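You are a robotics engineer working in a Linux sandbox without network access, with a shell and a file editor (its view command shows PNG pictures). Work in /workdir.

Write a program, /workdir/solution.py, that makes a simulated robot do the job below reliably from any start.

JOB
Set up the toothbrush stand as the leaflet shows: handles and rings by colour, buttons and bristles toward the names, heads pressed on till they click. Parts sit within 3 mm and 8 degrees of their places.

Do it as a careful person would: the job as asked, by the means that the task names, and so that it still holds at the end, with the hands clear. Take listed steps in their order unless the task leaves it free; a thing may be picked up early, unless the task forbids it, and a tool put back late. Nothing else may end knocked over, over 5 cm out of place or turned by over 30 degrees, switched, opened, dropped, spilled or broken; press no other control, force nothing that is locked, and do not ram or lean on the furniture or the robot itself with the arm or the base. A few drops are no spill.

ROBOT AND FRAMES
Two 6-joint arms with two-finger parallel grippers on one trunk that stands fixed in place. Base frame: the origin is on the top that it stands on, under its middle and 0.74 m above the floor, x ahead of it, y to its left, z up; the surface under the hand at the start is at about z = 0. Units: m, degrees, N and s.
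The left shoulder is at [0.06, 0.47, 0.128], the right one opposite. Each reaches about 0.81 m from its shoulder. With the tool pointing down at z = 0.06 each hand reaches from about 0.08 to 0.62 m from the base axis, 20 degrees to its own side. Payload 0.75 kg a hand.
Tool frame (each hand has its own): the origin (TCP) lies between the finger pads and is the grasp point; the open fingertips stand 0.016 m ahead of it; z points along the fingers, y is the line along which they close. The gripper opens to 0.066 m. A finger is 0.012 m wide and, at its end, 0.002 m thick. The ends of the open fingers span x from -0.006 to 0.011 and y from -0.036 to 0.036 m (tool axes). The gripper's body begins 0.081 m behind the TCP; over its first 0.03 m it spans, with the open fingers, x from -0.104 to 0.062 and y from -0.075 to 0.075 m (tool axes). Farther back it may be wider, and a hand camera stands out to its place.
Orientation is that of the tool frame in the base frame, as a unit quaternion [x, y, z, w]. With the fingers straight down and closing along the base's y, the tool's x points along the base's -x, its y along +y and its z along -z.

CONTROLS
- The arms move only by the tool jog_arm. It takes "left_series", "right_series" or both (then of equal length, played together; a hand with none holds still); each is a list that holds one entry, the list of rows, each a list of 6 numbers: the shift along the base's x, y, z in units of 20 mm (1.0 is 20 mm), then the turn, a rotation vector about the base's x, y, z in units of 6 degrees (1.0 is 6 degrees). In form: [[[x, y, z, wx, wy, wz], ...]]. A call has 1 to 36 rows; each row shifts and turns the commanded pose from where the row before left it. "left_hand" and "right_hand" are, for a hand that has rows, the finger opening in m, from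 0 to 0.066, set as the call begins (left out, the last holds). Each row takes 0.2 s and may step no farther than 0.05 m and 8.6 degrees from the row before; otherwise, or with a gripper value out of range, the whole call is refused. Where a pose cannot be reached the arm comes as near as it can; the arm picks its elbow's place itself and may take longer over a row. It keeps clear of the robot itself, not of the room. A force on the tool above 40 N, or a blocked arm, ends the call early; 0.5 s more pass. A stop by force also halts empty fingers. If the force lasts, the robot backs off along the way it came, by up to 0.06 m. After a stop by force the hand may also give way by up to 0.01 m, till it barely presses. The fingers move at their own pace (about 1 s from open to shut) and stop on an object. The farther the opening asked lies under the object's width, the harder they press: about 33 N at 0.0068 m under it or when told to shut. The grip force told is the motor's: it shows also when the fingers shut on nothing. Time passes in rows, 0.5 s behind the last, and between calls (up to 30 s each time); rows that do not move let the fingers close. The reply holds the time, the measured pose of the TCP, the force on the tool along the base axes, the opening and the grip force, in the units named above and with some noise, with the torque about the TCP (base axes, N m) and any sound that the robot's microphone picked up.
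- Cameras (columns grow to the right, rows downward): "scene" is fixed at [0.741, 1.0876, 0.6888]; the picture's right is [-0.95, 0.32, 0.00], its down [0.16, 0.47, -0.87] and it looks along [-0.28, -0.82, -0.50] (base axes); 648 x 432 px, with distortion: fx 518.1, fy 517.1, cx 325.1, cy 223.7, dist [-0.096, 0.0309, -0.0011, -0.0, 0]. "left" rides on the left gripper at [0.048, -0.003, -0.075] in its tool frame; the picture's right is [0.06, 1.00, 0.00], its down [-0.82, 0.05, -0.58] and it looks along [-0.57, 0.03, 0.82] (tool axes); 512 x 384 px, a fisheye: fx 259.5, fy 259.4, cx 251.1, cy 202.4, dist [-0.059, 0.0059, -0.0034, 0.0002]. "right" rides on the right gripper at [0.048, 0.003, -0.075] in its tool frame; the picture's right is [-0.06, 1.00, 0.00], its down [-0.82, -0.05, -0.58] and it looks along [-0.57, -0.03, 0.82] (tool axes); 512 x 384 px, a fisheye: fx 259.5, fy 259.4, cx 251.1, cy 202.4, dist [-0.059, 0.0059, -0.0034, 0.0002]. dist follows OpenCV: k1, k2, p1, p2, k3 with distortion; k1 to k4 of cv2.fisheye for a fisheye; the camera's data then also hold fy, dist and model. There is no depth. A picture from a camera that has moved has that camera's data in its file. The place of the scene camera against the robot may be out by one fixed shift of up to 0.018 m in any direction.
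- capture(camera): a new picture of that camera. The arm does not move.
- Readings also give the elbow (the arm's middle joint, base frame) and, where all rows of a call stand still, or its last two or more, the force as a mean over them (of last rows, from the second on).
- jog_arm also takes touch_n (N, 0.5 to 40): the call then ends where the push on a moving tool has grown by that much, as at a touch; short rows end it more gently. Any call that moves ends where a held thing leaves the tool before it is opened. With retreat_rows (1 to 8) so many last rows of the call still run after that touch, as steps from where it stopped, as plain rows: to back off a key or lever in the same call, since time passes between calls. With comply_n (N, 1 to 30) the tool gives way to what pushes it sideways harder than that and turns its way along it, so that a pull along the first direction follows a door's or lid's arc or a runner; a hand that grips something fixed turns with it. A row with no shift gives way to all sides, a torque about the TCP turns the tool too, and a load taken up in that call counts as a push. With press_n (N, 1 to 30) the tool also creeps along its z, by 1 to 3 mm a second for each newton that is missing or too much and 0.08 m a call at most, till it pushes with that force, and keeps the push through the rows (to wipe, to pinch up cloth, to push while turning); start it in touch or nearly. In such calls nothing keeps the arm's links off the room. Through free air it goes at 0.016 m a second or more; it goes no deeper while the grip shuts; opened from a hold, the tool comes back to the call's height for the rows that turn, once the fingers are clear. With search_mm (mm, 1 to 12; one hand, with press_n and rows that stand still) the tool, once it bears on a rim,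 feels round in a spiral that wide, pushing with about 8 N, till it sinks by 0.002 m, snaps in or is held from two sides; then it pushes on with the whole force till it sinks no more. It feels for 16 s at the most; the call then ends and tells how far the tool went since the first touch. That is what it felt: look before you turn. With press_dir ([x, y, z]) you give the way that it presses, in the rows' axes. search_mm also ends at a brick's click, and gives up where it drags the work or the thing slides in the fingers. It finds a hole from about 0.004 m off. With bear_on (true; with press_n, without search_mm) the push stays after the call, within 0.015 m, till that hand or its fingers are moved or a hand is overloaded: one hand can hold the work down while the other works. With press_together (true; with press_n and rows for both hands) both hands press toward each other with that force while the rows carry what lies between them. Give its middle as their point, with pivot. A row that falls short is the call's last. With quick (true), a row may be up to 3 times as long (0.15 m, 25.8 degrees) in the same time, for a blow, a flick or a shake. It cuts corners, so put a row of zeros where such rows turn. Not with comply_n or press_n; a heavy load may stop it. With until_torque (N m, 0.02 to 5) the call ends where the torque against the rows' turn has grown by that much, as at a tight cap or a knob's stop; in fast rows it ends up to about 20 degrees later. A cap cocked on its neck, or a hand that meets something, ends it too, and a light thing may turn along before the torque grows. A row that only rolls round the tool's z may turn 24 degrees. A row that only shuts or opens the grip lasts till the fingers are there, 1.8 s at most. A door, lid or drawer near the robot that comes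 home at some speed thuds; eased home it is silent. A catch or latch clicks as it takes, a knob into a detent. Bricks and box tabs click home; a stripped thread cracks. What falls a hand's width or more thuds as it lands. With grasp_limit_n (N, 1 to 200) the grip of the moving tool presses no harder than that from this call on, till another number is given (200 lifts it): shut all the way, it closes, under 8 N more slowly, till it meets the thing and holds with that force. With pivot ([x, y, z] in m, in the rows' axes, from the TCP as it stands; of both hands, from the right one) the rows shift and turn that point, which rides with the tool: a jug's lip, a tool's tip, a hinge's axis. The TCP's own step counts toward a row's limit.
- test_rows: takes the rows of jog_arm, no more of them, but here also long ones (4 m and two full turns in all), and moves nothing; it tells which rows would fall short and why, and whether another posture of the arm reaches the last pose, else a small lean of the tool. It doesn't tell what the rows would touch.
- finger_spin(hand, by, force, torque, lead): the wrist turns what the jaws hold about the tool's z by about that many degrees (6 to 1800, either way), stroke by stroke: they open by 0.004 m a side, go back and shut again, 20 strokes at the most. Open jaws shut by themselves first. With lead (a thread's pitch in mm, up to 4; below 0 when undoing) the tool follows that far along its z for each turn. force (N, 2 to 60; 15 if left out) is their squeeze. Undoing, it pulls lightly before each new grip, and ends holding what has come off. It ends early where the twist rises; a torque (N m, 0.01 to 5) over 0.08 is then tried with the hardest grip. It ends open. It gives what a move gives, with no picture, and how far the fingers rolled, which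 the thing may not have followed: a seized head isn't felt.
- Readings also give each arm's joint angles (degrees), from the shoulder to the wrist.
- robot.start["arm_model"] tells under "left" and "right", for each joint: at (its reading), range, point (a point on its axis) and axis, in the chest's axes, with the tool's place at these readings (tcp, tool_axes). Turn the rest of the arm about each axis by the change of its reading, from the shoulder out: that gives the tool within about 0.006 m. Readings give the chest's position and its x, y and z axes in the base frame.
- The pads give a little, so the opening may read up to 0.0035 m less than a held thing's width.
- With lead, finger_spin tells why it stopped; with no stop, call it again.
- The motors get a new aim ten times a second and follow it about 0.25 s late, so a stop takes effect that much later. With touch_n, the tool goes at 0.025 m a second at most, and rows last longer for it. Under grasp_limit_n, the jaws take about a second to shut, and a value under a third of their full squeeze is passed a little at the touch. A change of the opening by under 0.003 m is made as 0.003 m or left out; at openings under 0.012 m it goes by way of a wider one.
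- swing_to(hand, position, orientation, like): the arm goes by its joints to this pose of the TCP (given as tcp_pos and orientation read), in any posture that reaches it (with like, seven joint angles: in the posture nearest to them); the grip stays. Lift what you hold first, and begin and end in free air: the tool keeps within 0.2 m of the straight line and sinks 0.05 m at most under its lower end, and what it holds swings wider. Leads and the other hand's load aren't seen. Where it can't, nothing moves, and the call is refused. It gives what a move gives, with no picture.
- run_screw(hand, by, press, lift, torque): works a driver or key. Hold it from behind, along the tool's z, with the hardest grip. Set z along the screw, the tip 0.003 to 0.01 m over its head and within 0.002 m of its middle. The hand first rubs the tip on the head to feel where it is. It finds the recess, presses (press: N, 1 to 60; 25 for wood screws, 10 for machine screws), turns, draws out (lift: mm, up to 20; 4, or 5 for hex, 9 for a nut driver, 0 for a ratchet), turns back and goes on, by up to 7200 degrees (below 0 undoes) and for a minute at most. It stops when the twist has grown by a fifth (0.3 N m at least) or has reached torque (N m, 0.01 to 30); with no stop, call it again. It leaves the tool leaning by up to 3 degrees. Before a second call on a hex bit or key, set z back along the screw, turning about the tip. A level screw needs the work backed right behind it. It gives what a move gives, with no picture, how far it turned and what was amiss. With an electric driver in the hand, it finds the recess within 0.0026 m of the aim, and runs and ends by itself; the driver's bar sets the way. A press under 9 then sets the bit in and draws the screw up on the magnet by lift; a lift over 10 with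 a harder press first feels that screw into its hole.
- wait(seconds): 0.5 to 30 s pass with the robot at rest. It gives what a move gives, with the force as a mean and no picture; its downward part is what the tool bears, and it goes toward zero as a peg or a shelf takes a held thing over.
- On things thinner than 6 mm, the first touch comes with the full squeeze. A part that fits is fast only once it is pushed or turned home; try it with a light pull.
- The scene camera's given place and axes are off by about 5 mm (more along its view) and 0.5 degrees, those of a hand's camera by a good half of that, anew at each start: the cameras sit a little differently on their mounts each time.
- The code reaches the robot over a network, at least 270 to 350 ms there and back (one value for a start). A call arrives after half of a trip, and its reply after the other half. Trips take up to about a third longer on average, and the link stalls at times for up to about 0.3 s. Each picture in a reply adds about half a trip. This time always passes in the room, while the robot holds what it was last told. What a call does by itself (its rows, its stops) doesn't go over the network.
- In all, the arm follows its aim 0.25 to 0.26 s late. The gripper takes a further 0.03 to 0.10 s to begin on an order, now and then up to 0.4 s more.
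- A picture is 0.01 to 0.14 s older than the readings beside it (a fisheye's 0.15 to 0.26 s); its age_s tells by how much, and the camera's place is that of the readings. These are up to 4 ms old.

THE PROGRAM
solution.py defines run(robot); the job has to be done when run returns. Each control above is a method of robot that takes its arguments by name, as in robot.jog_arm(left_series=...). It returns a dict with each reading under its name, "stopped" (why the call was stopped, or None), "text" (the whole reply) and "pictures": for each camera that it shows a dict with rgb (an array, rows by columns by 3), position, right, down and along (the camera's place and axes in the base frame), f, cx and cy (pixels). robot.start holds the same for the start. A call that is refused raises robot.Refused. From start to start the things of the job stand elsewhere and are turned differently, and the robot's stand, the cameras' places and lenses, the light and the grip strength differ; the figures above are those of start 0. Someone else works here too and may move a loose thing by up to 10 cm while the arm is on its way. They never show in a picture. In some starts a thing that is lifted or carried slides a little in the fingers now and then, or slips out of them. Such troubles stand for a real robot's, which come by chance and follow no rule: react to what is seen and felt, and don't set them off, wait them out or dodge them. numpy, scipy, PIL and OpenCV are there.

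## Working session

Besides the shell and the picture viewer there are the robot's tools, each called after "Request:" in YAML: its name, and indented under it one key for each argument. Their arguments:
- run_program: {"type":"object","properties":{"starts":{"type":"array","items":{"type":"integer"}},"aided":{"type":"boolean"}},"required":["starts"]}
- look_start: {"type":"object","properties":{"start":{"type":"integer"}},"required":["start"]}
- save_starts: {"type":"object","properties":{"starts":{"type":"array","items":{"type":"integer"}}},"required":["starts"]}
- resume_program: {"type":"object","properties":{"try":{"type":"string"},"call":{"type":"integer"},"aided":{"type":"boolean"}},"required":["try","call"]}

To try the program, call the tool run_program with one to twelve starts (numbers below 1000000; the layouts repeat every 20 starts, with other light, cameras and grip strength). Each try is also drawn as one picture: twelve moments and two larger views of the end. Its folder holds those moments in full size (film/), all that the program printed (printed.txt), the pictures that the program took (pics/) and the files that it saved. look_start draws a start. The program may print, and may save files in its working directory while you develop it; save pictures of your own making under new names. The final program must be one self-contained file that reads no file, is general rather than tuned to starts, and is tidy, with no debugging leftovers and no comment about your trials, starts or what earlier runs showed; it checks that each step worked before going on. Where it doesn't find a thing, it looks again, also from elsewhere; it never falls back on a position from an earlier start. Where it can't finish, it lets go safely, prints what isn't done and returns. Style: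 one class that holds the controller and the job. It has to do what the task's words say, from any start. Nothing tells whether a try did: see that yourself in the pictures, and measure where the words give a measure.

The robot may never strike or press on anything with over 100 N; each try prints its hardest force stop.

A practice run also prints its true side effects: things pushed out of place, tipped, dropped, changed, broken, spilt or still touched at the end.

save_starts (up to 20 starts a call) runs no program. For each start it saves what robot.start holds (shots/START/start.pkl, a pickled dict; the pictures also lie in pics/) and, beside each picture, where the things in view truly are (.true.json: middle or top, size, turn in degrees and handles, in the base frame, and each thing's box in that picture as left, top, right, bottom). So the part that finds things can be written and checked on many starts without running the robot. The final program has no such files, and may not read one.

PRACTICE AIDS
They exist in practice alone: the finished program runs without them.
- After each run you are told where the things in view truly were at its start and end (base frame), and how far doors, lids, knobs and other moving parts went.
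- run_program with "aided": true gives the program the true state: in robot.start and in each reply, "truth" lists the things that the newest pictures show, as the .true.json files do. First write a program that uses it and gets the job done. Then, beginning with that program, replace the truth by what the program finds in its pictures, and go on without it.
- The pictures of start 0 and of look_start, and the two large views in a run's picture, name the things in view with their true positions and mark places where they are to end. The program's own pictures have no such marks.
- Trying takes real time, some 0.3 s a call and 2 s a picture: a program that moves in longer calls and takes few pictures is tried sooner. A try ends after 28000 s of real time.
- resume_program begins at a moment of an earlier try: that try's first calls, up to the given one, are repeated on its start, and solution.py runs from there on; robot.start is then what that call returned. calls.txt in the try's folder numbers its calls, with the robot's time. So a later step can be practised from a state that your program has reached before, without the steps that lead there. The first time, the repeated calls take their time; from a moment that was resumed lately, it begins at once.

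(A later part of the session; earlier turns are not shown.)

```bash
cd /workdir && cat src/70_handling.py
```

```text
    # ------------------------------------------------------------ taking and putting

    def open_round(self, hand, part, tool, force=200):
        """Opens the fingers to pass a part at this pose of the tool; wider than they must where there is room."""
        narrow = OPENINGS[part.kind][1]
        wide = min(narrow + 0.009, OPEN)
        roomy = self.room_at(hand, part, backward(hand, tool), wide)[0] > 0.006
        self.fingers(hand, wide if roomy or by_stem(part.kind, inverse(part.T) @ tool) else narrow, force)

    def pick(self, part, plan):
        """Takes a part as planned, and lifts it unless it only needs turning or pushing where it sits."""
        hand, kind, arm = plan.hand, part.kind, self.arms[plan.hand]
        part.T = plan.T
        grip = (carry(plan.G, PAD) * UP).clip(0, LENGTH[kind])
        planned = shifted(part.T @ plan.G, -carry(part.T, grip))

        def tool_at(height):
            return shifted(planned, carry(part.T, grip) + height * UP)

        self.park(OTHER[hand])
        self.open_round(hand, part, tool_at(0))
        high = backward(hand, tool_at(2 * HOVER))
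        if self.ease(hand, high) > 0 and self.clearance(hand, high, arm.opening)[0] > 0.012:
            self.go_to_posture(hand, high)
            self.check(hand, part)
        self.travel(hand, tool_at(HOVER))
        self.check(hand, part)
        self.confirm_way(part, hand, tool_at(0))
        self.line(hand, tool_at(0.012))
        self.check(hand, part)
        self.line(hand, tool_at(0.002))
        self.settle(hand, tool_at(0), tolerance=0.0007)
        stays = self.is_fast(part) or (plan.final and self.engaged(part) and abs(self.offset(part)[3]) < 30 * DEG)
        self.fingers(hand, 0, SQUEEZE[kind])
        self.views = []
        if abs(arm.opening + 0.0015 - plan.width) > 0.004:
            part.fits = 0
            self.loosen(part, 2 * SLIDE_ON_TABLE)
            raise Setback(f'the grip on the {part.name} is amiss')
        if part.base:
            self.loosen(part.base, 0.4 * SLIDE_ON_TABLE)
        self.attach(part, hand, grip)
        if not stays:
            self.line(hand, shifted(self.tool(hand), HOVER * UP), touching=True)
        self.check(hand, part)

    def rake(self, part):
        """Pushes a part that lies too cramped for any grip toward free room, with the shut fingertips."""
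        worth, tool, push, hand = max((self.rakes(hand, part) + (hand,) for hand in HANDS), key=lambda one: one[0])
        if worth < 0:
            raise Setback(f'no way to reach the {part.name}')
        self.park(OTHER[hand])
        self.fingers(hand, 0)
        self.travel(hand, shifted(tool, HOVER * UP))
        self.check(hand, part)
        self.line(hand, shifted(tool, 0.015 * UP))
        self.settle(hand, tool, tolerance=0.001)
        self.line(hand, shifted(tool, push), step=0.002, touching=True, touch_n=20)
        self.line(hand, shifted(tool, 0.8 * push + HOVER * UP), touching=True)
        self.fingers(hand, OPENINGS[part.kind][1])
        part.T, part.lost, self.views = shifted(part.T, push / 2), True, []

    def ease_off(self, hand):
        self.line(hand, self.tool(hand), touching=True)

    def let_go(self, part, T, spread, base=None):
        """Eases off, opens and lifts the hand; the part is then looked for at T."""
        hand, arm = part.hand, self.arms[part.hand]
        self.ease_off(hand)
        arm.load, self.views = None, []
        if part.clicked:
            self.spin(part.holder, yaw_of(T) - yaw_of(part.rest), 0)
        self.relocate(part, T, spread, base)
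        part.fits, part.facing = 0, min(part.facing, 2)
        force = SLACK_GRIP if part.kind == 'head' and not base else SQUEEZE[part.kind]
        if force == SLACK_GRIP:
            # The strain in the pads would flick a head over if they opened from a firm grip.
            self.fingers(hand, 0, force)
        self.open_round(hand, part, self.tool(hand), force)
        self.line(hand, shifted(self.tool(hand), HOVER * UP), touching=True)
        self.check(hand)

    def set_down(self, part, target, forced=False):
        """Puts the held part on the table, unless that was only for want of knowing how it is held."""
        hand, unknown = part.hand, not self.is_known(part)

        def tool_at(height):
            return shifted(target, height * UP) @ inverse(part.T)

        self.park(OTHER[hand])
        if self.engaged(part, 0.008):
            self.back_off(part)
        self.travel(hand, tool_at(HOVER))
        self.check(hand)
        self.view_from_side(part)
        if unknown and self.is_known(part) and not forced:
            return
        self.confirm_way(part, hand, tool_at(0))
        seen = self.is_seen(part)
        if seen:
            self.line(hand, tool_at(0.012), part.T[:3, 3])
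            self.check(hand)
            self.settle(hand, tool_at(0.004), part.T[:3, 3], 0.002)
        for height in (-0.003, -0.006, -0.009) if seen else np.arange(0.03, -0.02, -0.005):
            self.line(hand, tool_at(height), part.T[:3, 3], step=0.002, touching=True)
            held_up = self.miss(hand, tool_at(height), part.T[:3, 3])[2]
            if (held_up > 0.0018 and lowest(part.kind, self.where(part)) < 0.001) or (held_up > 0.005 and not seen):
                break
        T, falls = self.where(part), tilt_of(target) > DEG
        spread = 0.005 if falls else 0.0015
        self.let_go(part, upright(carry(T, 0.004 * UP) * [1, 1, 0], yaw_of(T)), [spread, spread, 0.0002, 0.002, 0.002, 2 * DEG])

    def confirm_way(self, part, hand, tool):
        if self.merit(hand, part, tool, 4 * DEG) < 0:
            raise Setback(f'no room to work on the {part.name}')

    def fit_in(self, part, target):
        """Brings the held part into its seat, presses it home and lets it go there."""
        hand, kind, holder = part.hand, part.kind, part.holder
        spin = upright((0, 0, 0), yaw_of(target) - yaw_of(self.goal(part)))
        slant = self.slant_for(part, target)

        def tool_at(height, aside=np.zeros(3)):
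            lean = slant * np.clip((height - ENTRY[kind] + 0.013) / 0.006, 0, 1)
            place = self.goal(part) @ spin @ pose(height * UP)
            return nudged(place, np.r_[aside + 0.012 * np.cross(UP, lean), lean]) @ inverse(part.T)

        self.park(OTHER[hand])
        part.tries += 1
        if self.engaged(part, 0.008):
            aside = self.aside(part) / 2
            self.line(hand, tool_at(self.offset(part)[1] + 0.001, aside), part.T[:3, 3], touching=True)
        else:
            self.aim_at_seat(part, backward(hand, tool_at(HOVER)))
            self.travel(hand, tool_at(HOVER))
            self.check_hold(part)
            self.confirm_way(part, hand, tool_at(0))
            self.line(hand, tool_at(ENTRY[kind] + 0.008), part.T[:3, 3])
            aside = self.feel_in(part, tool_at)
        self.press_home(part, tool_at, aside)
        if kind == 'head' and not part.clicked:
            self.ease_off(hand)
            part.unsure = True
            self.check_hold(part)
        _, above, _, turned = self.offset(part)
        if not (self.is_fast(part) if kind == 'head' else above < 0.0045):
            self.back_off(part)
            raise Setback(f'the {part.name} does not go home')
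        self.loosen(self.stand, 0.4 * SLIDE_ON_TABLE)
        if holder is not self.stand:
            self.loosen(holder, JOSTLE)
        stuck = above * (kind == 'head' and not part.clicked)
        self.let_go(part, self.goal(part) @ upright(stuck * UP, turned), SLIDE_IN_RELEASE, holder)

    def slant_for(self, part, target):
        """How to lean the cup, so that one side of its foot dips into the recess first and guides the rest.

        It leans toward a finger, since that way it cannot turn between the pads.
        """
        if part is not self.cup:
            return np.zeros(3)
        slants = np.outer([1, -1], CUP_SLANT * unit(np.cross((target @ inverse(part.T))[:3, 1], UP)))
        places = nudged_many(shifted(target, 0.016 * UP), np.c_[np.zeros((2, 3)), slants])
        merit = self.merit(part.hand, part, places @ inverse(part.T))
        return slants[merit.argmax()] * (merit.max() > 0)

    def back_off(self, part):
        """Lifts a held part just clear of its seat."""
        rise = max(ENTRY[part.kind] + 0.005 - self.offset(part)[1], 0.003)
        self.line(part.hand, shifted(self.tool(part.hand), rise * UP), part.T[:3, 3], touching=True)

    def aside(self, part):
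        return (self.where(part) - self.goal(part))[:3, 3] * [1, 1, 0]

    def aim_at_seat(self, part, near):
        """Measures the hole or the shaft from postures close to the one in which the part will go there."""
        holder, views, fitted = part.holder, [], 0
        points = carry(self.goal(part), [[x, y, 0.024] for x, y in ((0, 0), (0.02, 0), (-0.02, 0), (0, 0.02), (0, -0.02))])
        if holder is not self.stand:
            points = carry(holder.T, np.array([[0.07], [0.1], [0.13], [0.146]]) * UP)
        for attempt in range(6):
            view = self.look(part.hand, points, (0.13, 0.22 + 0.03 * attempt), near=near, views=views,
                             skip=self.riders(holder) * (holder is not self.stand))
            if view:
                views.append(view)
                self.track(view, holder)
                fitted += holder.verdict == FITTED
            if fitted > (part.kind != 'handle'):
                return
        if not fitted:
            holder.lost = True
            raise Setback(f'the {holder.name} cannot be made out')

    def feel_in(self, part, tool_at):
        """Lowers the part lightly at the likeliest place of its seat till it sinks in; tells where that was."""
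        hand, entry, play = part.hand, ENTRY[part.kind], PLAY[part.kind]
        guesses = np.c_[self.random.normal(0, 1, (500, 2)) * self.random.choice([0.0008, 0.002], (500, 1)), np.zeros(500)]
        catches = np.exp(-0.5 * np.square(guesses[:, None] - guesses).sum(-1) / (play ** 2 + 0.0004 ** 2))
        belief, aside = np.ones(len(guesses)), np.zeros(3)
        for poke in range(12):
            part.unsure |= part.kind == 'head' and poke % 4 == 3
            self.check_hold(part)
            self.settle(hand, tool_at(entry + 0.003, aside), part.T[:3, 3], 0.0003 + 0.3 * play)
            aimed = aside + self.miss(hand, tool_at(entry + 0.003, aside), part.T[:3, 3]) * [1, 1, 0]
            self.line(hand, tool_at(entry - 0.005, aside), part.T[:3, 3], step=0.002, touching=True)
            tried = aside + self.miss(hand, tool_at(entry - 0.005, aside), part.T[:3, 3]) * [1, 1, 0]
            if self.offset(part)[1] < entry - 0.002:
                if self.push_down(part, tool_at, tried) < 0.0025:
                    return tried
            else:
                # A part that stands on a rim drifts aside, so that only the first stretch of its way was truly tried.
                tried = aimed + (tried - aimed) * min(1, 0.001 / (np.linalg.norm(tried - aimed) + 1e-9))
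            if self.engaged(part, 0.008) and self.offset(part)[1] < WELL_IN[part.kind]:
                self.check_hold(part)
                if self.engaged(part, 0.008):
                    return tried / 2
            if poke and self.offset(part)[1] > entry + 0.004:
                raise Setback(f'something is in the {part.name}\'s way')
            belief *= 1 - 0.75 * np.exp(-0.5 * np.square(guesses - np.linspace(aimed, tried, 6)[:, None]).sum(2).min(0) / play ** 2)
            aside = guesses[(catches @ belief).argmax()]
            self.back_off(part)
        raise Setback(f'the {part.name} does not go in')

    def check_hold(self, part):
        """Looks whether a part that is close to its seat still sits in the fingers as it did."""
        self.check(part.hand, part.holder)
        self.view_from_side(part, part.holder)
        if not self.is_seen(part):
            raise Setback(f'the {part.name} has moved in the fingers')

    def push_down(self, part, tool_at, aside, force=0):
        """Lowers a part that has entered its seat as far as it slides; tells how high over the seat it stays."""
        above = self.offset(part)[1]
        for _ in range(6):
            tool = tool_at(max(above - 0.007, -0.002), aside)
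            self.line(part.hand, tool, part.T[:3, 3], step=0.002, force=force, touching=True)
            before, above = above, self.offset(part)[1]
            tipping = above > WELL_IN[part.kind] and np.linalg.norm(self.miss(part.hand, tool, part.T[:3, 3])[:2]) > 0.0028
            if above < 0.0003 or above > before - 0.0012 or tipping:
                break
        return above

    def press_home(self, part, tool_at, aside):
        """Presses harder and harder till the part is on its seat; a head, till it clicks."""
        for force in range(0, PRESS[part.kind] + 1, 4):
            if part.clicked or self.offset(part)[1] < (-0.003 if part.kind == 'head' else 0.0015):
                return
            self.push_down(part, tool_at, aside, force + 8 * (part.kind == 'head'))

    def recover(self):
        """After a setback: notes what has dropped, leaves a head that is fast, opens empty hands and lifts them."""
        for hand, arm in self.arms.items():
            part = arm.load
            if self.has_dropped(hand):
                self.relocate(part, pose(self.where(part)[:3, 3] * [1, 1, 0]), np.zeros(6), None)
                part.lost, arm.load, self.views = True, None, []
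            elif part and self.is_fast(part):
                self.put_aside(part)
            if not arm.load and self.reading[hand + '_finger_force'] > 1:
                self.fingers(hand, arm.opening + 0.02)
            if self.clearance(hand, self.true_joints(hand), arm.opening, self.load_of(hand))[0] < 0.01 and not (
                    arm.load and self.engaged(part, 0.008)):
                self.rise(hand, self.tool(hand)[2, 3] + 0.03)
```

Request:
run_program:
  starts: [180,181,182,183,184,185]

```text
start 180: the program ran to its end; ended at 2237 s after 783 calls; force stops 0; side effects: none; picture: runs/033_start180/film.png
truly, at the start (base frame, m): toothbrush stand middle [0.45, -0.105, 0.015], turned 69.0 degrees; teal brush handle middle [0.364, -0.315, 0.08], turned 76.0 degrees; teal marker ring middle [0.569, 0.119, 0.004], turned -133.0 degrees; blue brush handle middle [0.484, -0.314, 0.08], turned 99.0 degrees; blue marker ring middle [0.354, 0.192, 0.016], turned -147.0 degrees; pink brush handle middle [0.304, -0.316, 0.08], turned 84.0 degrees; pink marker ring middle [0.64, 0.149, 0.004], turned -26.0 degrees; yellow brush handle middle [0.424, -0.315, 0.08], turned 106.0 degrees; yellow marker ring middle [0.463, 0.192, 0.016], turned 122.0 degrees; green rinse cup middle [0.453, 0.344, 0.038], turned -28.0 degrees; fresh brush head middle [0.553, 0.261, 0.052], turned 95.0 degrees; fresh brush head middle [0.494, 0.255, 0.052], turned 95.0 degrees; fresh brush head middle [0.434, 0.25, 0.052], turned 95.0 degrees; fresh brush head middle [0.374, 0.245, 0.052], turned 95.0 degrees; leaflet middle [0.177, 0.051, 0.133], turned 96.0 degrees; blue clamp collar middle [0.38, 0.95, 0.012], turned 90.0 degrees
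truly, at the end (base frame, m): toothbrush stand middle [0.45, -0.105, 0.015], turned 69.0 degrees; teal brush handle middle [0.404, -0.222, 0.084], turned 68.0 degrees; teal marker ring middle [0.404, -0.222, 0.132], turned 26.0 degrees; blue brush handle middle [0.425, -0.17, 0.084], turned 70.0 degrees; blue marker ring middle [0.425, -0.17, 0.132], turned -32.0 degrees; pink brush handle middle [0.445, -0.119, 0.084], turned 69.0 degrees; pink marker ring middle [0.444, -0.119, 0.132], turned -86.0 degrees; yellow brush handle middle [0.464, -0.067, 0.084], turned 73.0 degrees; yellow marker ring middle [0.464, -0.067, 0.132], turned 24.0 degrees; green rinse cup middle [0.49, 0.0, 0.048], turned 128.0 degrees; fresh brush head middle [0.407, -0.223, 0.178], turned 71.0 degrees; fresh brush head middle [0.466, -0.068, 0.178], turned 69.0 degrees; fresh brush head middle [0.363, 0.1, 0.006], turned 131.0 degrees; fresh brush head middle [0.427, -0.17, 0.178], turned 69.0 degrees
Setback: something is not where it was
Setback: no way to handle the head
Setback: no way to handle the head
Setback: no way to handle the head
Setback: no way to handle the head
Setback: no way to handle the head
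Setback: no way to handle the head
Setback: no way to handle the head
Setback: no way to handle the head
Setback: no way to handle the head
Setback: no way to handle the head
Setback: no way to handle the head
Setback: no way to handle the head
Setback: no way to handle the head
Setback: no way to handle the head
Setback: no way to handle the head
Setback: no way to handle the head
Setback: no way to handle the head
Setback: no way to handle the head
Setback: no way to handle the head
Setback: no way to handle the head
Setback: no way to handle the head
Setback: no way to handle the head
Setback: no way to handle the head
Setback: out of the left arm's reach
Not done: head on the pink handle

start 181: the program ran to its end; ended at 2005 s after 674 calls; force stops 0; side effects: none; picture: runs/033_start181/film.png
truly, at the start (base frame, m): toothbrush stand middle [0.134, 0.042, 0.015], turned 101.0 degrees; teal brush handle middle [0.307, 0.331, 0.08], turned -97.0 degrees; teal marker ring middle [0.056, -0.173, 0.016], turned -89.0 degrees; blue brush handle middle [0.188, 0.317, 0.08], turned -74.0 degrees; blue marker ring middle [0.233, -0.079, 0.004], turned -39.0 degrees; pink brush handle middle [0.366, 0.338, 0.08], turned -89.0 degrees; pink marker ring middle [0.02, -0.147, 0.016], turned -122.0 degrees; yellow brush handle middle [0.247, 0.324, 0.08], turned -67.0 degrees; yellow marker ring middle [0.153, -0.155, 0.016], turned -172.0 degrees; green rinse cup middle [0.3, -0.257, 0.038], turned -171.0 degrees; fresh brush head middle [-0.006, -0.229, 0.052], turned -89.0 degrees; fresh brush head middle [0.054, -0.228, 0.052], turned -89.0 degrees; fresh brush head middle [0.114, -0.227, 0.052], turned -89.0 degrees; fresh brush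 head middle [0.174, -0.226, 0.052], turned -89.0 degrees; leaflet middle [0.441, 0.048, 0.133], turned -89.0 degrees; handle block middle [0.277, 0.328, 0.012], turned -83.0 degrees
truly, at the end (base frame, m): toothbrush stand middle [0.134, 0.042, 0.015], turned 101.0 degrees; teal brush handle middle [0.159, -0.08, 0.084], turned 102.0 degrees; teal marker ring middle [0.159, -0.081, 0.132], turned 177.0 degrees; blue brush handle middle [0.148, -0.027, 0.084], turned 103.0 degrees; blue marker ring middle [0.148, -0.027, 0.132], turned 176.0 degrees; pink brush handle middle [0.136, 0.028, 0.084], turned 103.0 degrees; pink marker ring middle [0.136, 0.028, 0.132], turned -43.0 degrees; yellow brush handle middle [0.126, 0.081, 0.084], turned 103.0 degrees; yellow marker ring middle [0.127, 0.08, 0.132], turned -106.0 degrees; green rinse cup middle [0.111, 0.152, 0.048], turned 124.0 degrees; fresh brush head middle [0.129, 0.081, 0.178], turned 101.0 degrees; fresh brush head middle [0.161, -0.08, 0.178], turned 101.0 degrees; fresh brush head middle [0.15, -0.026, 0.178], turned 102.0 degrees; fresh brush head middle [0.138, 0.028, 0.178], turned 101.0 degrees

start 182: the program ran to its end; ended at 1987 s after 697 calls; force stops 0; side effects: none; picture: runs/033_start182/film.png
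truly, at the start (base frame, m): toothbrush stand middle [0.122, -0.047, 0.015], turned 83.0 degrees; teal brush handle middle [0.026, -0.284, 0.08], turned 79.0 degrees; teal marker ring middle [0.12, 0.241, 0.008], turned 13.0 degrees; blue brush handle middle [0.146, -0.278, 0.08], turned 102.0 degrees; blue marker ring middle [-0.074, 0.089, 0.004], turned -154.0 degrees; pink brush handle middle [-0.034, -0.287, 0.08], turned 87.0 degrees; pink marker ring middle [0.269, 0.089, 0.004], turned 45.0 degrees; yellow brush handle middle [0.086, -0.281, 0.08], turned 109.0 degrees; yellow marker ring middle [0.063, 0.257, 0.016], turned -53.0 degrees; green rinse cup middle [0.273, 0.291, 0.038], turned -41.0 degrees; fresh brush head middle [0.174, 0.344, 0.052], turned 98.0 degrees; fresh brush head middle [0.115, 0.335, 0.052], turned 98.0 degrees; fresh brush head middle [0.055, 0.327, 0.052], turned 98.0 degrees; fresh brush head middle [-0.004, 0.319, 0.052], turned 98.0 degrees; peg board middle [0.087, 0.303, 0.014], turned 98.0 degrees; handle block middle [0.056, -0.282, 0.012], turned 93.0 degrees
truly, at the end (base frame, m): toothbrush stand middle [0.122, -0.047, 0.015], turned 83.0 degrees; teal brush handle middle [0.107, -0.17, 0.084], turned 87.0 degrees; teal marker ring middle [0.107, -0.171, 0.132], turned 32.0 degrees; blue brush handle middle [0.113, -0.116, 0.084], turned 82.0 degrees; blue marker ring middle [0.114, -0.116, 0.132], turned -89.0 degrees; pink brush handle middle [0.12, -0.062, 0.084], turned 83.0 degrees; pink marker ring middle [0.119, -0.061, 0.132], turned -143.0 degrees; yellow brush handle middle [0.127, -0.007, 0.084], turned 83.0 degrees; yellow marker ring middle [0.126, -0.007, 0.132], turned -146.0 degrees; green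 rinse cup middle [0.135, 0.064, 0.048], turned 120.0 degrees; fresh brush head middle [0.129, -0.007, 0.178], turned 82.0 degrees; fresh brush head middle [0.11, -0.17, 0.178], turned 84.0 degrees; fresh brush head middle [0.115, -0.116, 0.179], turned 86.0 degrees; fresh brush head middle [0.122, -0.062, 0.178], turned 83.0 degrees

start 183: the program ran to its end; ended at 1945 s after 649 calls; force stops 0; side effects: none; picture: runs/033_start183/film.png
truly, at the start (base frame, m): toothbrush stand middle [0.151, -0.069, 0.015], turned -87.0 degrees; teal brush handle middle [0.17, 0.194, 0.08], turned -131.0 degrees; teal marker ring middle [0.145, -0.269, 0.016], turned -82.0 degrees; blue brush handle middle [0.063, 0.249, 0.08], turned -108.0 degrees; blue marker ring middle [0.258, -0.283, 0.016], turned 33.0 degrees; pink brush handle middle [0.223, 0.167, 0.08], turned -123.0 degrees; pink marker ring middle [0.017, -0.156, 0.004], turned -116.0 degrees; yellow brush handle middle [0.116, 0.222, 0.08], turned -101.0 degrees; yellow marker ring middle [0.194, -0.269, 0.016], turned 45.0 degrees; green rinse cup middle [0.353, -0.409, 0.038], turned -1.0 degrees; fresh brush head middle [0.058, -0.333, 0.052], turned -90.0 degrees; fresh brush head middle [0.118, -0.333, 0.052], turned -90.0 degrees; fresh brush head middle [0.178, -0.333, 0.052], turned -90.0 degrees; fresh brush head middle [0.238, -0.333, 0.052], turned -90.0 degrees; peg board middle [0.15, -0.305, 0.014], turned -90.0 degrees; handle block middle [0.143, 0.208, 0.012], turned -117.0 degrees
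truly, at the end (base frame, m): toothbrush stand middle [0.151, -0.068, 0.015], turned -87.0 degrees; teal brush handle middle [0.145, 0.057, 0.084], turned -86.0 degrees; teal marker ring middle [0.146, 0.057, 0.132], turned 54.0 degrees; blue brush handle middle [0.148, 0.002, 0.084], turned -91.0 degrees; blue marker ring middle [0.148, 0.002, 0.132], turned 47.0 degrees; pink brush handle middle [0.15, -0.054, 0.084], turned -88.0 degrees; pink marker ring middle [0.151, -0.054, 0.132], turned 79.0 degrees; yellow brush handle middle [0.153, -0.108, 0.084], turned -87.0 degrees; yellow marker ring middle [0.153, -0.108, 0.132], turned -49.0 degrees; green rinse cup middle [0.156, -0.18, 0.048], turned 173.0 degrees; fresh brush head middle [0.146, 0.002, 0.178], turned -87.0 degrees; fresh brush head middle [0.143, 0.057, 0.178], turned -91.0 degrees; fresh brush head middle [0.151, -0.108, 0.178], turned -89.0 degrees; fresh brush head middle [0.148, -0.054, 0.178], turned -87.0 degrees

start 184: the program ran to its end; ended at 2202 s after 752 calls; force stops 0; side effects: none; picture: runs/033_start184/film.png
truly, at the start (base frame, m): toothbrush stand middle [0.113, -0.04, 0.015], turned 85.0 degrees; teal brush handle middle [0.106, -0.281, 0.08], turned 70.0 degrees; teal marker ring middle [0.156, 0.179, 0.004], turned 143.0 degrees; blue brush handle middle [0.225, -0.294, 0.08], turned 93.0 degrees; blue marker ring middle [-0.042, 0.288, 0.008], turned 81.0 degrees; pink brush handle middle [0.046, -0.275, 0.08], turned 78.0 degrees; pink marker ring middle [0.208, 0.232, 0.016], turned 0.0 degrees; yellow brush handle middle [0.165, -0.288, 0.08], turned 100.0 degrees; green rinse cup middle [0.231, 0.166, 0.038], turned 105.0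 degrees; fresh brush head middle [0.188, 0.313, 0.052], turned 86.0 degrees; fresh brush head middle [0.128, 0.317, 0.052], turned 86.0 degrees; fresh brush head middle [0.069, 0.321, 0.052], turned 86.0 degrees; fresh brush head middle [0.009, 0.325, 0.052], turned 86.0 degrees; peg board middle [0.094, 0.291, 0.014], turned 86.0 degrees; handle block middle [0.136, -0.284, 0.012], turned 84.0 degrees
truly, at the end (base frame, m): toothbrush stand middle [0.113, -0.04, 0.015], turned 85.0 degrees; teal brush handle middle [0.103, -0.164, 0.084], turned 84.0 degrees; teal marker ring middle [0.103, -0.164, 0.132], turned -146.0 degrees; blue brush handle middle [0.107, -0.11, 0.084], turned 85.0 degrees; blue marker ring middle [0.107, -0.111, 0.132], turned 52.0 degrees; pink brush handle middle [0.111, -0.056, 0.084], turned 88.0 degrees; pink marker ring middle [0.112, -0.055, 0.132], turned 66.0 degrees; yellow brush handle middle [0.117, -0.001, 0.084], turned 85.0 degrees; yellow marker ring middle [0.117, -0.001, 0.132], turned 11.0 degrees; green rinse cup middle [0.122, 0.071, 0.048], turned 38.0 degrees; fresh brush head middle [0.105, -0.164, 0.178], turned 86.0 degrees; fresh brush head middle [0.109, -0.11, 0.178], turned 86.0 degrees; fresh brush head middle [0.113, -0.056, 0.178], turned 87.0 degrees; fresh brush head middle [0.119, -0.001, 0.178], turned 85.0 degrees
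Setback: something is not where it was

start 185: the program ran to its end; ended at 2660 s after 909 calls; force stops 0; side effects: none; picture: runs/033_start185/film.png
truly, at the start (base frame, m): toothbrush stand middle [0.462, 0.003, 0.015], turned 149.0 degrees; teal brush handle middle [0.379, -0.323, 0.08], turned 77.0 degrees; teal marker ring middle [0.487, 0.211, 0.016], turned 65.0 degrees; blue brush handle middle [0.499, -0.322, 0.08], turned 100.0 degrees; blue marker ring middle [0.307, 0.158, 0.009], turned -131.0 degrees; pink brush handle middle [0.319, -0.324, 0.08], turned 85.0 degrees; pink marker ring middle [0.614, 0.239, 0.004], turned 119.0 degrees; yellow brush handle middle [0.439, -0.322, 0.08], turned 107.0 degrees; yellow marker ring middle [0.386, 0.171, 0.016], turned 134.0 degrees; green rinse cup middle [0.413, 0.329, 0.038], turned -70.0 degrees; fresh brush head middle [0.53, 0.245, 0.052], turned 90.0 degrees; fresh brush head middle [0.47, 0.245, 0.052], turned 90.0 degrees; fresh brush head middle [0.41, 0.244, 0.052], turned 90.0 degrees; fresh brush head middle [0.35, 0.244, 0.052], turned 90.0 degrees; leaflet middle [0.169, -0.036, 0.133], turned 91.0 degrees; handle block middle [0.409, -0.323, 0.012], turned 91.0 degrees
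truly, at the end (base frame, m): toothbrush stand middle [0.462, 0.003, 0.015], turned 149.0 degrees; teal brush handle middle [0.569, -0.061, 0.084], turned 148.0 degrees; teal marker ring middle [0.569, -0.06, 0.132], turned -20.0 degrees; blue brush handle middle [0.522, -0.033, 0.084], turned 150.0 degrees; blue marker ring middle [0.522, -0.033, 0.132], turned -10.0 degrees; pink brush handle middle [0.476, -0.005, 0.084], turned 146.0 degrees; pink marker ring middle [0.475, -0.005, 0.132], turned 175.0 degrees; yellow brush handle middle [0.428, 0.023, 0.084], turned 148.0 degrees; yellow marker ring middle [0.428, 0.023, 0.132], turned -128.0 degrees; green rinse cup middle [0.367, 0.061, 0.048], turned -23.0 degrees; fresh brush head middle [0.429, 0.025, 0.178], turned 149.0 degrees; fresh brush head middle [0.477, -0.003, 0.178], turned 149.0 degrees; fresh brush head middle [0.523, -0.031, 0.178], turned 147.0 degrees; fresh brush head middle [0.57, -0.059, 0.178], turned 148.0 degrees
Setback: the blue ring has moved in the fingers
```

View /workdir/runs/033_start180/film.png

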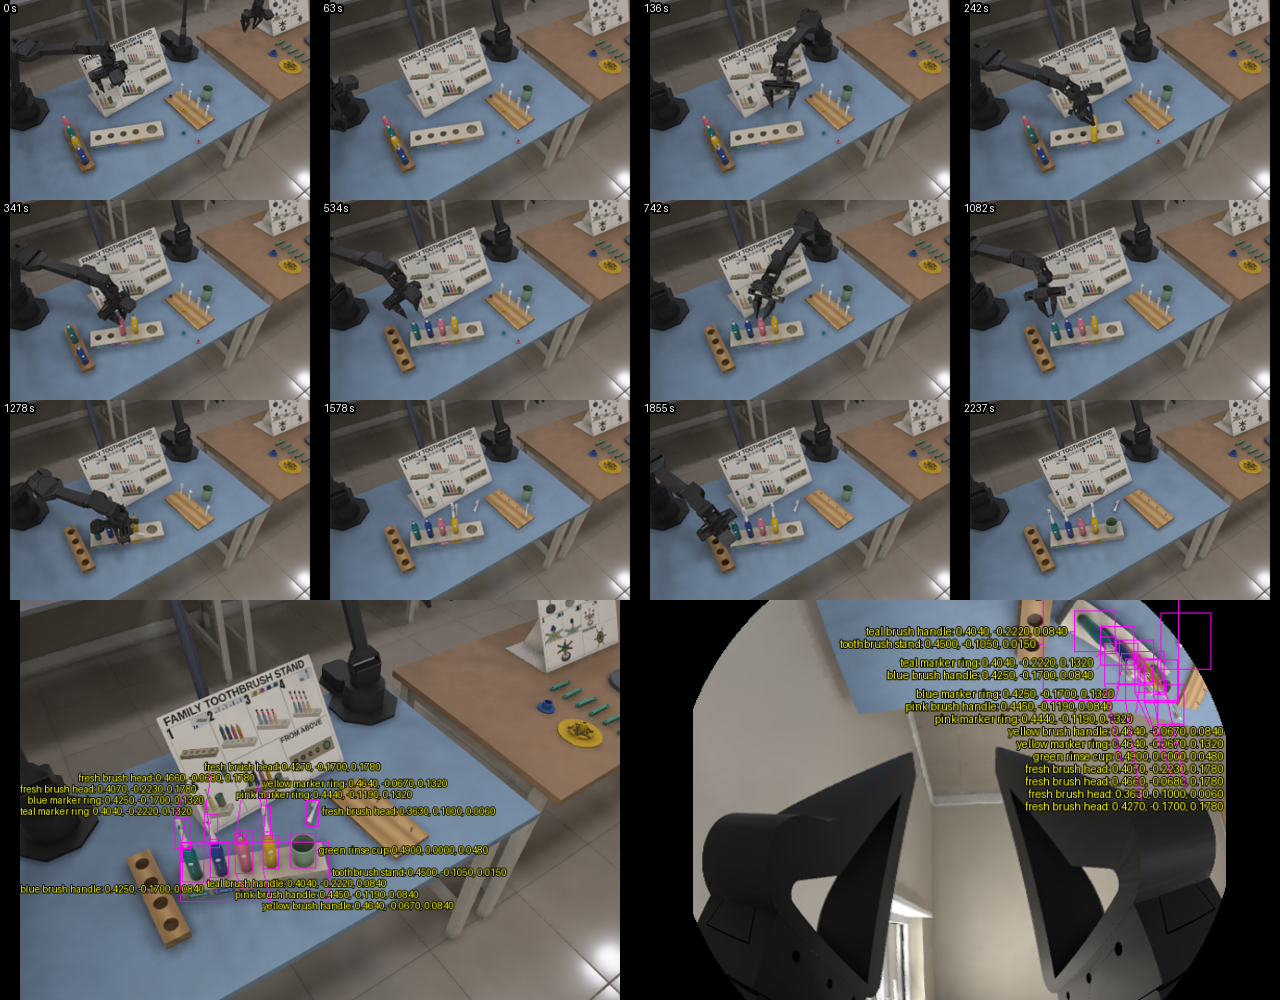

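```bash
cd /workdir && cp solution.py dev/fallback_v1.py; ls runs/033_start180 runs/033_start180/pics | head -20; ls runs/033_start180/pics | wc -l; head -c 1500 runs/033_start180/calls.txt; cat src/60_planning.py src/27_grips.py
```

```text
runs/033_start180:
calls.txt
film
film.png
pics
printed.txt
solution.py

runs/033_start180/pics:
000_left.json
000_left.png
000_right.json
000_right.png
000_scene.json
000_scene.png
008_left.json
008_left.png
011_right.json
011_right.png
012_scene.json
468
1 1.9 s jog_arm
2 4.6 s jog_arm
3 6.6 s jog_arm
4 9.3 s jog_arm
5 15.2 s jog_arm
6 15.5 s capture
7 23.2 s jog_arm
8 23.6 s capture
9 24.3 s capture
10 28.8 s jog_arm
11 29.1 s capture
12 37.8 s jog_arm
13 39.4 s jog_arm
14 39.7 s capture
15 44.7 s jog_arm
16 45.0 s capture
17 53.6 s jog_arm
18 56.3 s jog_arm
19 62.8 s jog_arm
20 63.2 s capture
21 72.0 s jog_arm
22 77.6 s jog_arm
23 78.0 s capture
24 86.5 s jog_arm
25 89.2 s jog_arm
26 89.5 s capture
27 115.2 s jog_arm
28 122.6 s jog_arm
29 123.0 s capture
30 127.8 s jog_arm
31 128.2 s capture
32 136.4 s jog_arm
33 136.8 s capture
34 145.4 s jog_arm
35 146.8 s jog_arm
36 147.2 s capture
37 155.8 s jog_arm
38 157.1 s jog_arm
39 162.6 s jog_arm
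40 162.9 s capture
41 168.3 s jog_arm
42 168.6 s capture
43 174.5 s jog_arm
44 174.9 s capture
45 183.5 s jog_arm
46 185.4 s jog_arm
47 185.8 s capture
48 191.2 s jog_arm
49 191.6 s capture
50 198.8 s jog_arm
51 199.2 s capture
52 202.4 s jog_arm
53 208.5 s jog_arm
54 208.9 s capture
55 211.6 s jog_arm
56 211.9 s capture
57 215.6 s jog_arm
58 216.0 s capture
59 218.7 s jog_arm
60 220.2 s jog_arm
61 222.1 s jog_arm
62 223.9 s jog_arm
63 225.8 s jog_arm
64 228.1 s jog_arm
65 232.0 s jog_arm
66 232.3 s capture
67 242.0 s jog_arm
68 243.1 s jog_arm
69 243.4 s capture
70 246.9 s jog_arm
71 247.2 s capture
72 250.2 s jog_arm
73 250.5 s capture
74 253.1 s jog_arm
75 255.5 s jog_arm
76 257.8 s jog_arm
77 260.1 s jog_arm
78 262.3 s jog_arm
79 264.2 s jog_arm
80 265.7 s jog_arm
81 267.9 s jog_arm

    # ------------------------------------------------------------ choosing the hand, the grip and the way

    def goal(self, part):
        """The pose in which a part sits in its place; buttons and bristles face as the stand does."""
        T = part.holder.T @ pose(part.seat)
        return T @ upright((0, 0, 0), yaw_of(self.stand.T) - yaw_of(T) + self.twist(part) / 2)

    @staticmethod
    def twist(part):
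        """How far a head that has clicked is turned against its handle; the two then turn as one."""
        return wrap(yaw_of(part.rest if part.hand else part.T) - yaw_of(part.holder.T)) if part.clicked else 0.0

    def offset(self, part):
        """Where a part is against its goal: aside, above, its lean and its turn."""
        T = inverse(self.goal(part)) @ self.where(part)
        return np.hypot(T[0, 3], T[1, 3]), T[2, 3], tilt_of(T), yaw_of(T) * (part.kind in FACED)

    def engaged(self, part, slack=0.004):
        """Whether a part is in its hole or on its shaft."""
        aside, above, lean, _ = self.offset(part)
        return part.clicked or (aside < slack and above < ENTRY[part.kind] - 0.004 and lean < 12 * DEG)

    def is_fast(self, part):
        """Whether a head is so far on its shaft that the handle would come along if it were lifted."""
        return part.clicked or (part.kind == 'head' and self.engaged(part) and self.offset(part)[1] > -0.002)

    def room_at(self, hand, part, q, opening):
        """The clearance of postures in which a hand works on a part; right over its handle, that does not count."""
        away = np.linalg.norm(forward(hand, q)[..., :2, 3] - part.holder.T[:2, 3], axis=-1).max()
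        over = part.holder is not self.stand and away < 0.02
        return self.clearance(hand, q, opening, skip=[part] + (self.riders(part.holder) if over else []), grasping=True)

    def merit(self, hand, part, tools, lenience=0.0, most=np.inf):
        """How well a hand can work on a part at these tool poses: up to 1.5, and -9 where it cannot.

        In each row of poses only so many of those within reach are weighed.
        """
        flat = tools.reshape(-1, 4, 4)
        q, above = backward(hand, flat), backward(hand, shifted(flat, HOVER * UP))
        lenience = max(lenience, 3 * DEG * (part.hand == hand or self.setbacks > 2))
        ease = np.minimum(self.ease(hand, q), self.ease(hand, above)) + lenience
        merit = np.full(len(flat), -9.0)
        reached = np.atleast_1d(((ease > 0) & (np.abs(q - above).max(1) < 35 * DEG)).reshape(tools.shape[:-2]))
        reached = np.flatnonzero(reached & (reached.cumsum(-1) <= most))
        for chosen in np.array_split(reached, len(reached) // 400 + 1) if len(reached) else ():
            room = self.room_at(hand, part, np.vstack([q[chosen], above[chosen]]), OPENINGS[part.kind]).reshape(2, -1).min(0)
            good = (np.clip(room / 0.015, 0, 1) + np.clip(ease[chosen] / (24 * DEG), 0.05, 0.5)) * np.clip(room / 0.005, 0.2, 1)
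            merit[chosen] = np.where(room > (-0.001 if lenience else 0.001), good, -9)
        return merit.reshape(tools.shape[:-2])

    def goal_merit(self, hand, part, G):
        """For each grasp: the merit of bringing the part to its goal with it, and that goal."""
        goals = self.goal(part) @ SPINS[:1 if part.kind in FACED else None]
        merit = self.merit(hand, part, goals[:, None] @ G)
        return merit.max(0), goals[merit.argmax(0)]

    def spots(self, part, hand, n=400):
        """Free places on the table where a hand may put a part down for a new grip, and how cramped each is.

        Half of them lie round the best place that has been found so far.
        """
        points, goal = self.table_points(0.01, 0.06) * [1, 1, 0.5], self.goal(part)[:3, 3]
        reach = {one: np.linalg.norm(points - SHOULDER[one], axis=1) for one in HANDS}
        room = self.distances(hand, points, [part], 0) - PROFILES[part.kind][:, 0].max() - 0.015
        cramped = np.clip(1 - room / 0.06, 0, 1) + 0.5 * ~self.on_table(points, 0.12) + 1.5 * (points[:, 0] < 0.15)
        liking = np.exp(-cramped - np.linalg.norm(points - goal, axis=1) / 0.15) * (0.1 + (reach[self.hands_for(goal)[0]] < 0.66))
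        liking *= (room > 0) & (reach[hand] < 0.74) & (np.minimum(*reach.values()) > 0.2)
        chosen, yaws = self.random.choice(len(points), n, p=liking / liking.sum()), self.random.uniform(-np.pi, np.pi, n)
        if part.relay is not None:
            liking *= np.exp(-np.linalg.norm(points - part.relay[:3, 3], axis=1) / 0.012)
            chosen[::2] = self.random.choice(len(points), n // 2, p=liking / liking.sum())
            yaws[::2] = self.random.normal(yaw_of(part.relay), 18 * DEG, n // 2)
        return upright(points[chosen] * [1, 1, 0], yaws), cramped[chosen]

    def onward_merit(self, part, spots):
        """For each spot: the merit of the best way to bring the part from there to its goal."""
        G, _, against = grasps(part.kind, np.eye(4))
        best = np.full(len(spots), -9.0)
        for hand in HANDS:
            there = self.goal_merit(hand, part, G)[0]
            chosen = np.argsort(against - there + self.random.uniform(0, 0.5, len(G)))[:np.clip((there > 0).sum(), 1, 200)]
            merit = np.minimum(self.merit(hand, part, spots[:, None] @ G[chosen], most=12), there[chosen])
            best = np.maximum(best, (merit - against[chosen]).max(1))
        return best

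    def starts(self, part):
        """The ways in which a part may be held, hand by hand."""
        if part.hand:
            return [Record(hand=part.hand, T=part.T, G=inverse(part.T)[None], width=[None], against=np.zeros(1), merit=np.ones(1))]
        found = []
        for T in [part.T] + [part.T @ RING_FLIPPED] * int(part.kind == 'ring' and tilt_of(part.T) > 70 * DEG):
            G, width, against = grasps(part.kind, T)
            for hand in HANDS:
                merit = self.merit(hand, part, T @ G)
                ok = (merit > 0) & (not self.arms[hand].load)
                if ok.any():
                    found.append(Record(hand=hand, T=T, G=G[ok], width=width[ok], against=against[ok], merit=merit[ok]))
        return found

    @staticmethod
    def new_plan(start, i, worth, target, seated, final):
        return Record(worth=worth, hand=start.hand, T=start.T, G=start.G[i], width=start.width[i], target=target,
                      seated=seated, final=final)

    def direct_plan(self, part, start, whim=0.0):
        merit, goals = self.goal_merit(start.hand, part, start.G)
        worth = np.sort([merit, start.merit], 0).T @ [0.8, 0.2] - start.against + whim * self.random.random(len(merit))
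        return self.new_plan(start, worth.argmax(), worth.max(), goals[worth.argmax()], True, True)

    def relay_plan(self, part, start, whim, to_goal):
        """The best way to leave a part for a new grip: on the table, or a handle in its hole and turned any way."""
        order = np.argsort(start.against - start.merit + self.random.uniform(0, 0.1 + whim, len(start.G)))
        chosen = order[np.sort(np.unique(start.G[order, 2].round(3), axis=0, return_index=True)[1])]
        G, (spots, cramped) = start.G[chosen], self.spots(part, start.hand)
        seats = self.goal(part) @ SPINS[:None if to_goal and part.kind == 'handle' else 0]
        spots, cramped = np.vstack([spots, seats]), np.r_[cramped, np.full(len(seats), 0.5)]
        seated = np.arange(len(spots)) >= len(spots) - len(seats)
        targets = spots[:, None] @ leaning(part.kind, G)
        worth = np.minimum(self.merit(start.hand, part, targets @ G, most=8), start.merit[chosen]) - start.against[chosen]
        # A head that is held low on its stem stands poorly by itself.
        worth -= 0.6 * by_stem(part.kind, G)
        picked = np.arange(len(spots)), worth.argmax(1)
        kept = np.argsort(-np.minimum(worth[picked], 0.3) - 0.3 * seated + self.random.uniform(0, 0.3, len(spots)))[:150]
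        total = np.minimum(worth[picked][kept], np.maximum(self.onward_merit(part, spots[kept]), -2)) - 0.4 * cramped[kept]
        i = kept[total.argmax()]
        return self.new_plan(start, chosen[picked[1][i]], total.max() - 0.3, targets[picked][i], seated[i], False)

    def plan(self, part, whim=0.0, to_goal=True):
        """The best next move of a part: to its goal, or to where another grip gets it there.

        whim adds chance to the choice, so that what has failed is not simply done again.
        """
        starts = self.starts(part)
        plans = [self.direct_plan(part, start, whim) for start in starts if to_goal and self.is_known(part)]
        for start in [] if self.is_fast(part) else starts * 5:
            if any(plan.worth > (0 if part.hand and plan.final else 0.3) for plan in plans if plan.final or start is starts[0]):
                break
            plans.append(self.relay_plan(part, start, whim, to_goal and self.is_seen(part)))
            part.relay = max(plans, key=lambda plan: plan.worth - 9 * plan.seated).target
        best = max(plans, key=lambda plan: plan.worth, default=None)
        if not best or best.worth < -4:
            raise Setback(f'no way to handle the {part.name}')
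        return best

    def rakes(self, hand, part, n=3000):
        """The best push of a cramped part toward free room: its worth, the tool's first pose and the push."""
        random, balls = self.random, self.balls_of(part)
        ways, met = about(2, random.uniform(-np.pi, np.pi, n))[..., 0], random.choice(balls, n)
        tips = (met[:, :3] - ways * (met[:, 3:] + 0.01)) * [1, 1, 0] + (lowest(part.kind, part.T) + 0.005) * UP
        R = hand_axes(random.uniform(-np.pi, np.pi, n), random.uniform(-20, 40, n) * DEG)
        tools = pose(tips - R @ PAD, R)
        q = np.array([backward(hand, shifted(tools, d)) for d in (HOVER * UP, 0, RAKE / 2 * ways, RAKE * ways)])
        trailing = (R[..., 2] * ways).sum(1) < 0.1
        ok = np.flatnonzero(trailing & (self.ease(hand, q).min(0) > 0))[:400]
        if not len(ok):
            return -1, None, None
        room = np.min([self.clearance(hand, one[ok], 0, skip=[part] * (k > 1), grasping=True) for k, one in enumerate(q)], 0)
        moved = balls[:, :3] + np.multiply.outer([0.01, RAKE - 0.01], ways[ok])[:, :, None]
        free = (self.distances(hand, moved, [part], 0) - balls[:, 3]).min(2)
        sure = (room > 0.002) & (free[0] > -0.002) & self.on_table(moved[1], 0.05).all(1)
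        worth = np.where(sure, 0.01 + free[1] + 2 * np.minimum(room, 0.006), -1)
        return worth.max(), tools[ok[worth.argmax()]], RAKE * ways[ok[worth.argmax()]]

    def pair_heads(self, handles):
        """Gives each loose head that one of these handles to which it is brought most easily."""
        loose = [head for head in self.heads if head.base is not head.holder]
        free = [head.holder for head in loose]
        worth = np.zeros((len(loose), len(free)))
        for row, head in zip(worth, loose):
            starts = [] if head.lost else self.starts(head)
            by_relay = max([(start.merit - start.against).max() for start in starts], default=0) - 1
            for k, head.holder in enumerate(free):
                row[k] = max([self.direct_plan(head, start).worth for start in starts] + [by_relay])
        for i, k in zip(*linear_sum_assignment(worth, maximize=True)):
            loose[i].holder = free[k]
        self.heads.sort(key=lambda head: handles.index(head.holder))


# ---------------------------------------------------------------- ways to hold the parts

# For each grip: its height on the part, the width there, the step of its headings round the part,
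# its pitches against the part's axis, and what speaks against it.
ACROSS = (-90, -75, -60, -45, 45, 60, 75, 90)
GRIPS = {'handle': [(0.088, 0.028, 15, range(-90, 91, 15), 0)],
         'ring': [(0.004, 0.018, 15, range(-90, 91, 10), 0)],
         'head': [(0.066, 0.011, 180, range(-60, 81, 10), 0), (0.028, 0.0105, 15, ACROSS, 1.1)],
         'cup': [(0.05, 0.051, 15, range(-60, 76, 15), 0)]}
LYING_GRIPS = {**GRIPS, 'handle': GRIPS['handle'] + [(0.055, 0.028, 15, ACROSS, 0.4)],
               'head': [(0.028, 0.0105, 15, ACROSS, 1.1), (0.04, 0.008, 15, ACROSS, 1.3)]}
# The opening with which a part is held, and the least one with which the fingers can pass it.
OPENINGS = {'handle': (0.027, 0.039), 'ring': (0.016, 0.028), 'head': (0.009, 0.021), 'cup': (0.051, OPEN)}
# How far a part can slide along its axis and still be held.
SLIP = {'handle': 0.028, 'ring': 0.006, 'head': 0.010, 'cup': 0.020}
SQUEEZE = {'handle': 200, 'ring': 200, 'head': 200, 'cup': 22}
SLACK_GRIP = 2
BEST_PITCH = {'handle': 15 * DEG, 'ring': 5 * DEG, 'head': 10 * DEG, 'cup': 15 * DEG}
# How far over its seat a part first has to fit, how far aside it may be there, and how hard it may be pressed.
ENTRY = {'handle': 0.020, 'ring': 0.008, 'head': SHAFT_TOP - HEAD_SEAT, 'cup': 0.0235}
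PLAY = {'handle': 0.0006, 'ring': 0.0012, 'head': 0.0018, 'cup': 0.0011}
PRESS = {'handle': 8, 'ring': 0, 'head': 36, 'cup': 12}
# How high over its seat a part may stop and still be so far in that pressing cannot tip it.
WELL_IN = {'handle': 0.009, 'ring': 0.004, 'head': 0.0155, 'cup': 0.008}
CUP_SLANT = 6 * DEG
HOVER = 0.045
RAKE = 0.04
FACED = ('handle', 'head')
SPINS = upright(np.zeros(3), np.arange(0, 360, 15) * DEG)
RING_FLIPPED = pose(RING_HEIGHT * UP, about(0, np.pi))


def lowest(kind, T):
    """The height of a round part's lowest point."""
    radius, z = PROFILES[kind].T
    return T[2, 3] + (z * T[2, 2] - radius * np.sin(tilt_of(T))).min()


def grasps(kind, T):
    """Tool poses in the frame of a part that rests at T, with their widths and what speaks against them."""
    rows, lying = [], tilt_of(T) > 15 * DEG
    for height, width, step, pitches, against in (LYING_GRIPS if lying else GRIPS)[kind]:
        headings = np.arctan2(T[2, 1], T[2, 0]) + np.array([0, np.pi]) if lying else np.arange(90, 450, step) * DEG
        rows += [(height, width, heading, pitch * DEG, against) for heading in headings for pitch in pitches]
    height, width, heading, pitch, against = np.array(rows).T
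    R = hand_axes(heading, pitch)
    depth = 0.004 + 0.005 * np.abs(np.sin(pitch)) * (kind != 'ring')
    tools = T @ pose(height[:, None] * UP - R @ PAD + depth[:, None] * R[..., 2], R)
    tips = carry(tools, PAD + np.array([[-0.005, 0, 0], [0.005, 0, 0]]))[..., 2].min(1)
    tools = shifted(tools, np.maximum(lowest(kind, T) + 0.001 - tips, 0)[:, None] * UP)
    return inverse(T) @ tools, width, against + 0.3 * np.abs(pitch - BEST_PITCH[kind]) + 0.25 * (pitch < 0) * (kind != 'ring')


def by_stem(kind, G):
    """Whether grasps G hold a head by its round stem, where it can rock between the pads."""
    return (kind == 'head') & (G[..., 2, :] @ np.r_[PAD, 1] < 0.05)


def leaning(kind, G):
    """How a part leans as it is put on the table with grasps G: a ring falls flat from there by itself."""
    fingers = G[:, :3, 2]
    lean = np.clip(np.arccos(-fingers[:, 2:].clip(-1, 1)) - 45 * DEG, 0, 45 * DEG) * (kind == 'ring')
    R = Rotation.from_rotvec(lean * unit(np.cross(UP, fingers))).as_matrix()
    return pose((0.009 * np.sin(lean) + 0.004 * np.cos(lean)) * UP - 0.004 * R[..., 2], R)
```

```bash
cd /workdir && cat /tmp/v.py; python3 - <<'EOF'
import glob,json,os
calls=[l.split() for l in open('runs/033_start180/calls.txt')]
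caps=[c for c in calls if c[3]=='capture']
pics=sorted(p for p in glob.glob('runs/033_start180/pics/*.png') if not os.path.basename(p).startswith('000'))
print(len(caps),len(pics))
for c,p in zip(caps,pics):
    if 1250<float(c[1])<1800: print(c[0],c[1],os.path.basename(p),end=' | ')
EOF
```

```text
import sys; exec(open('/workdir/dev/lib.py').read())
run=sys.argv[1]; ims=[]
for n in sys.argv[2:]:
    job,v=restore(run,int(n)); ims.append(label(draw_things(job,v,1),n))
save('/tmp/v.png',tile(ims,min(3,len(ims))))
231 231
454 1253.4 504_right.png | 456 1262.6 506_right.png | 459 1278.2 510_right.png | 461 1287.1 512_right.png | 463 1294.6 514_left.png | 466 1304.9 517_right.png | 471 1313.9 522_right.png | 482 1339.6 533_right.png | 484 1345.8 536_right.png | 487 1358.6 539_left.png | 490 1371.5 542_left.png | 492 1374.4 544_left.png | 494 1378.4 546_left.png | 499 1389.1 551_left.png | 501 1397.4 553_left.png | 504 1411.3 556_right.png | 508 1425.1 561_left.png | 518 1445.1 571_left.png | 520 1449.1 573_left.png | 522 1452.7 575_left.png | 524 1458.2 577_left.png | 527 1497.7 581_left.png | 529 1500.4 583_left.png | 531 1504.7 585_left.png | 539 1519.7 593_left.png | 541 1526.8 595_left.png | 543 1535.4 597_right.png | 546 1547.4 600_left.png | 556 1569.2 610_left.png | 559 1585.7 614_right.png | 563 1598.5 618_right.png | 565 1601.6 620_right.png | 567 1605.7 622_right.png | 573 1618.1 628_right.png | 575 1625.5 630_right.png | 577 1633.7 632_right.png | 579 1641.0 634_right.png | 581 1649.5 636_left.png | 584 1660.5 639_right.png | 592 1676.0 648_right.png | 601 1695.6 657_right.png | 603 1701.0 659_right.png | 608 1722.6 664_left.png | 610 1725.5 666_left.png | 612 1729.8 668_left.png | 617 1740.5 673_left.png | 619 1747.5 675_left.png | 622 1762.8 679_right.png | 625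 1774.5 682_left.png | 632 1789.8 689_left.png | 
```

```bash
cd /workdir && cat > dev/sheet.py <<'EOF'
import sys,glob,cv2,numpy as np
run=sys.argv[1]; ims=[]
for n in sys.argv[2:]:
    p=glob.glob(f'/workdir/runs/{run}/pics/{int(n):03d}_*.png')[0]
    im=cv2.resize(cv2.imread(p),(512,384)); cv2.putText(im,p.split('/')[-1],(5,20),0,0.6,(0,255,255),2); ims.append(im)
while len(ims)%3: ims.append(np.zeros_like(ims[0]))
cv2.imwrite('/tmp/s.png',np.vstack([np.hstack(ims[i:i+3]) for i in range(0,len(ims),3)]))
EOF
python3 dev/sheet.py 033_start180 544 546 551 553 556 561 571 573 575 577 581 583
```

```text
(no output)
```

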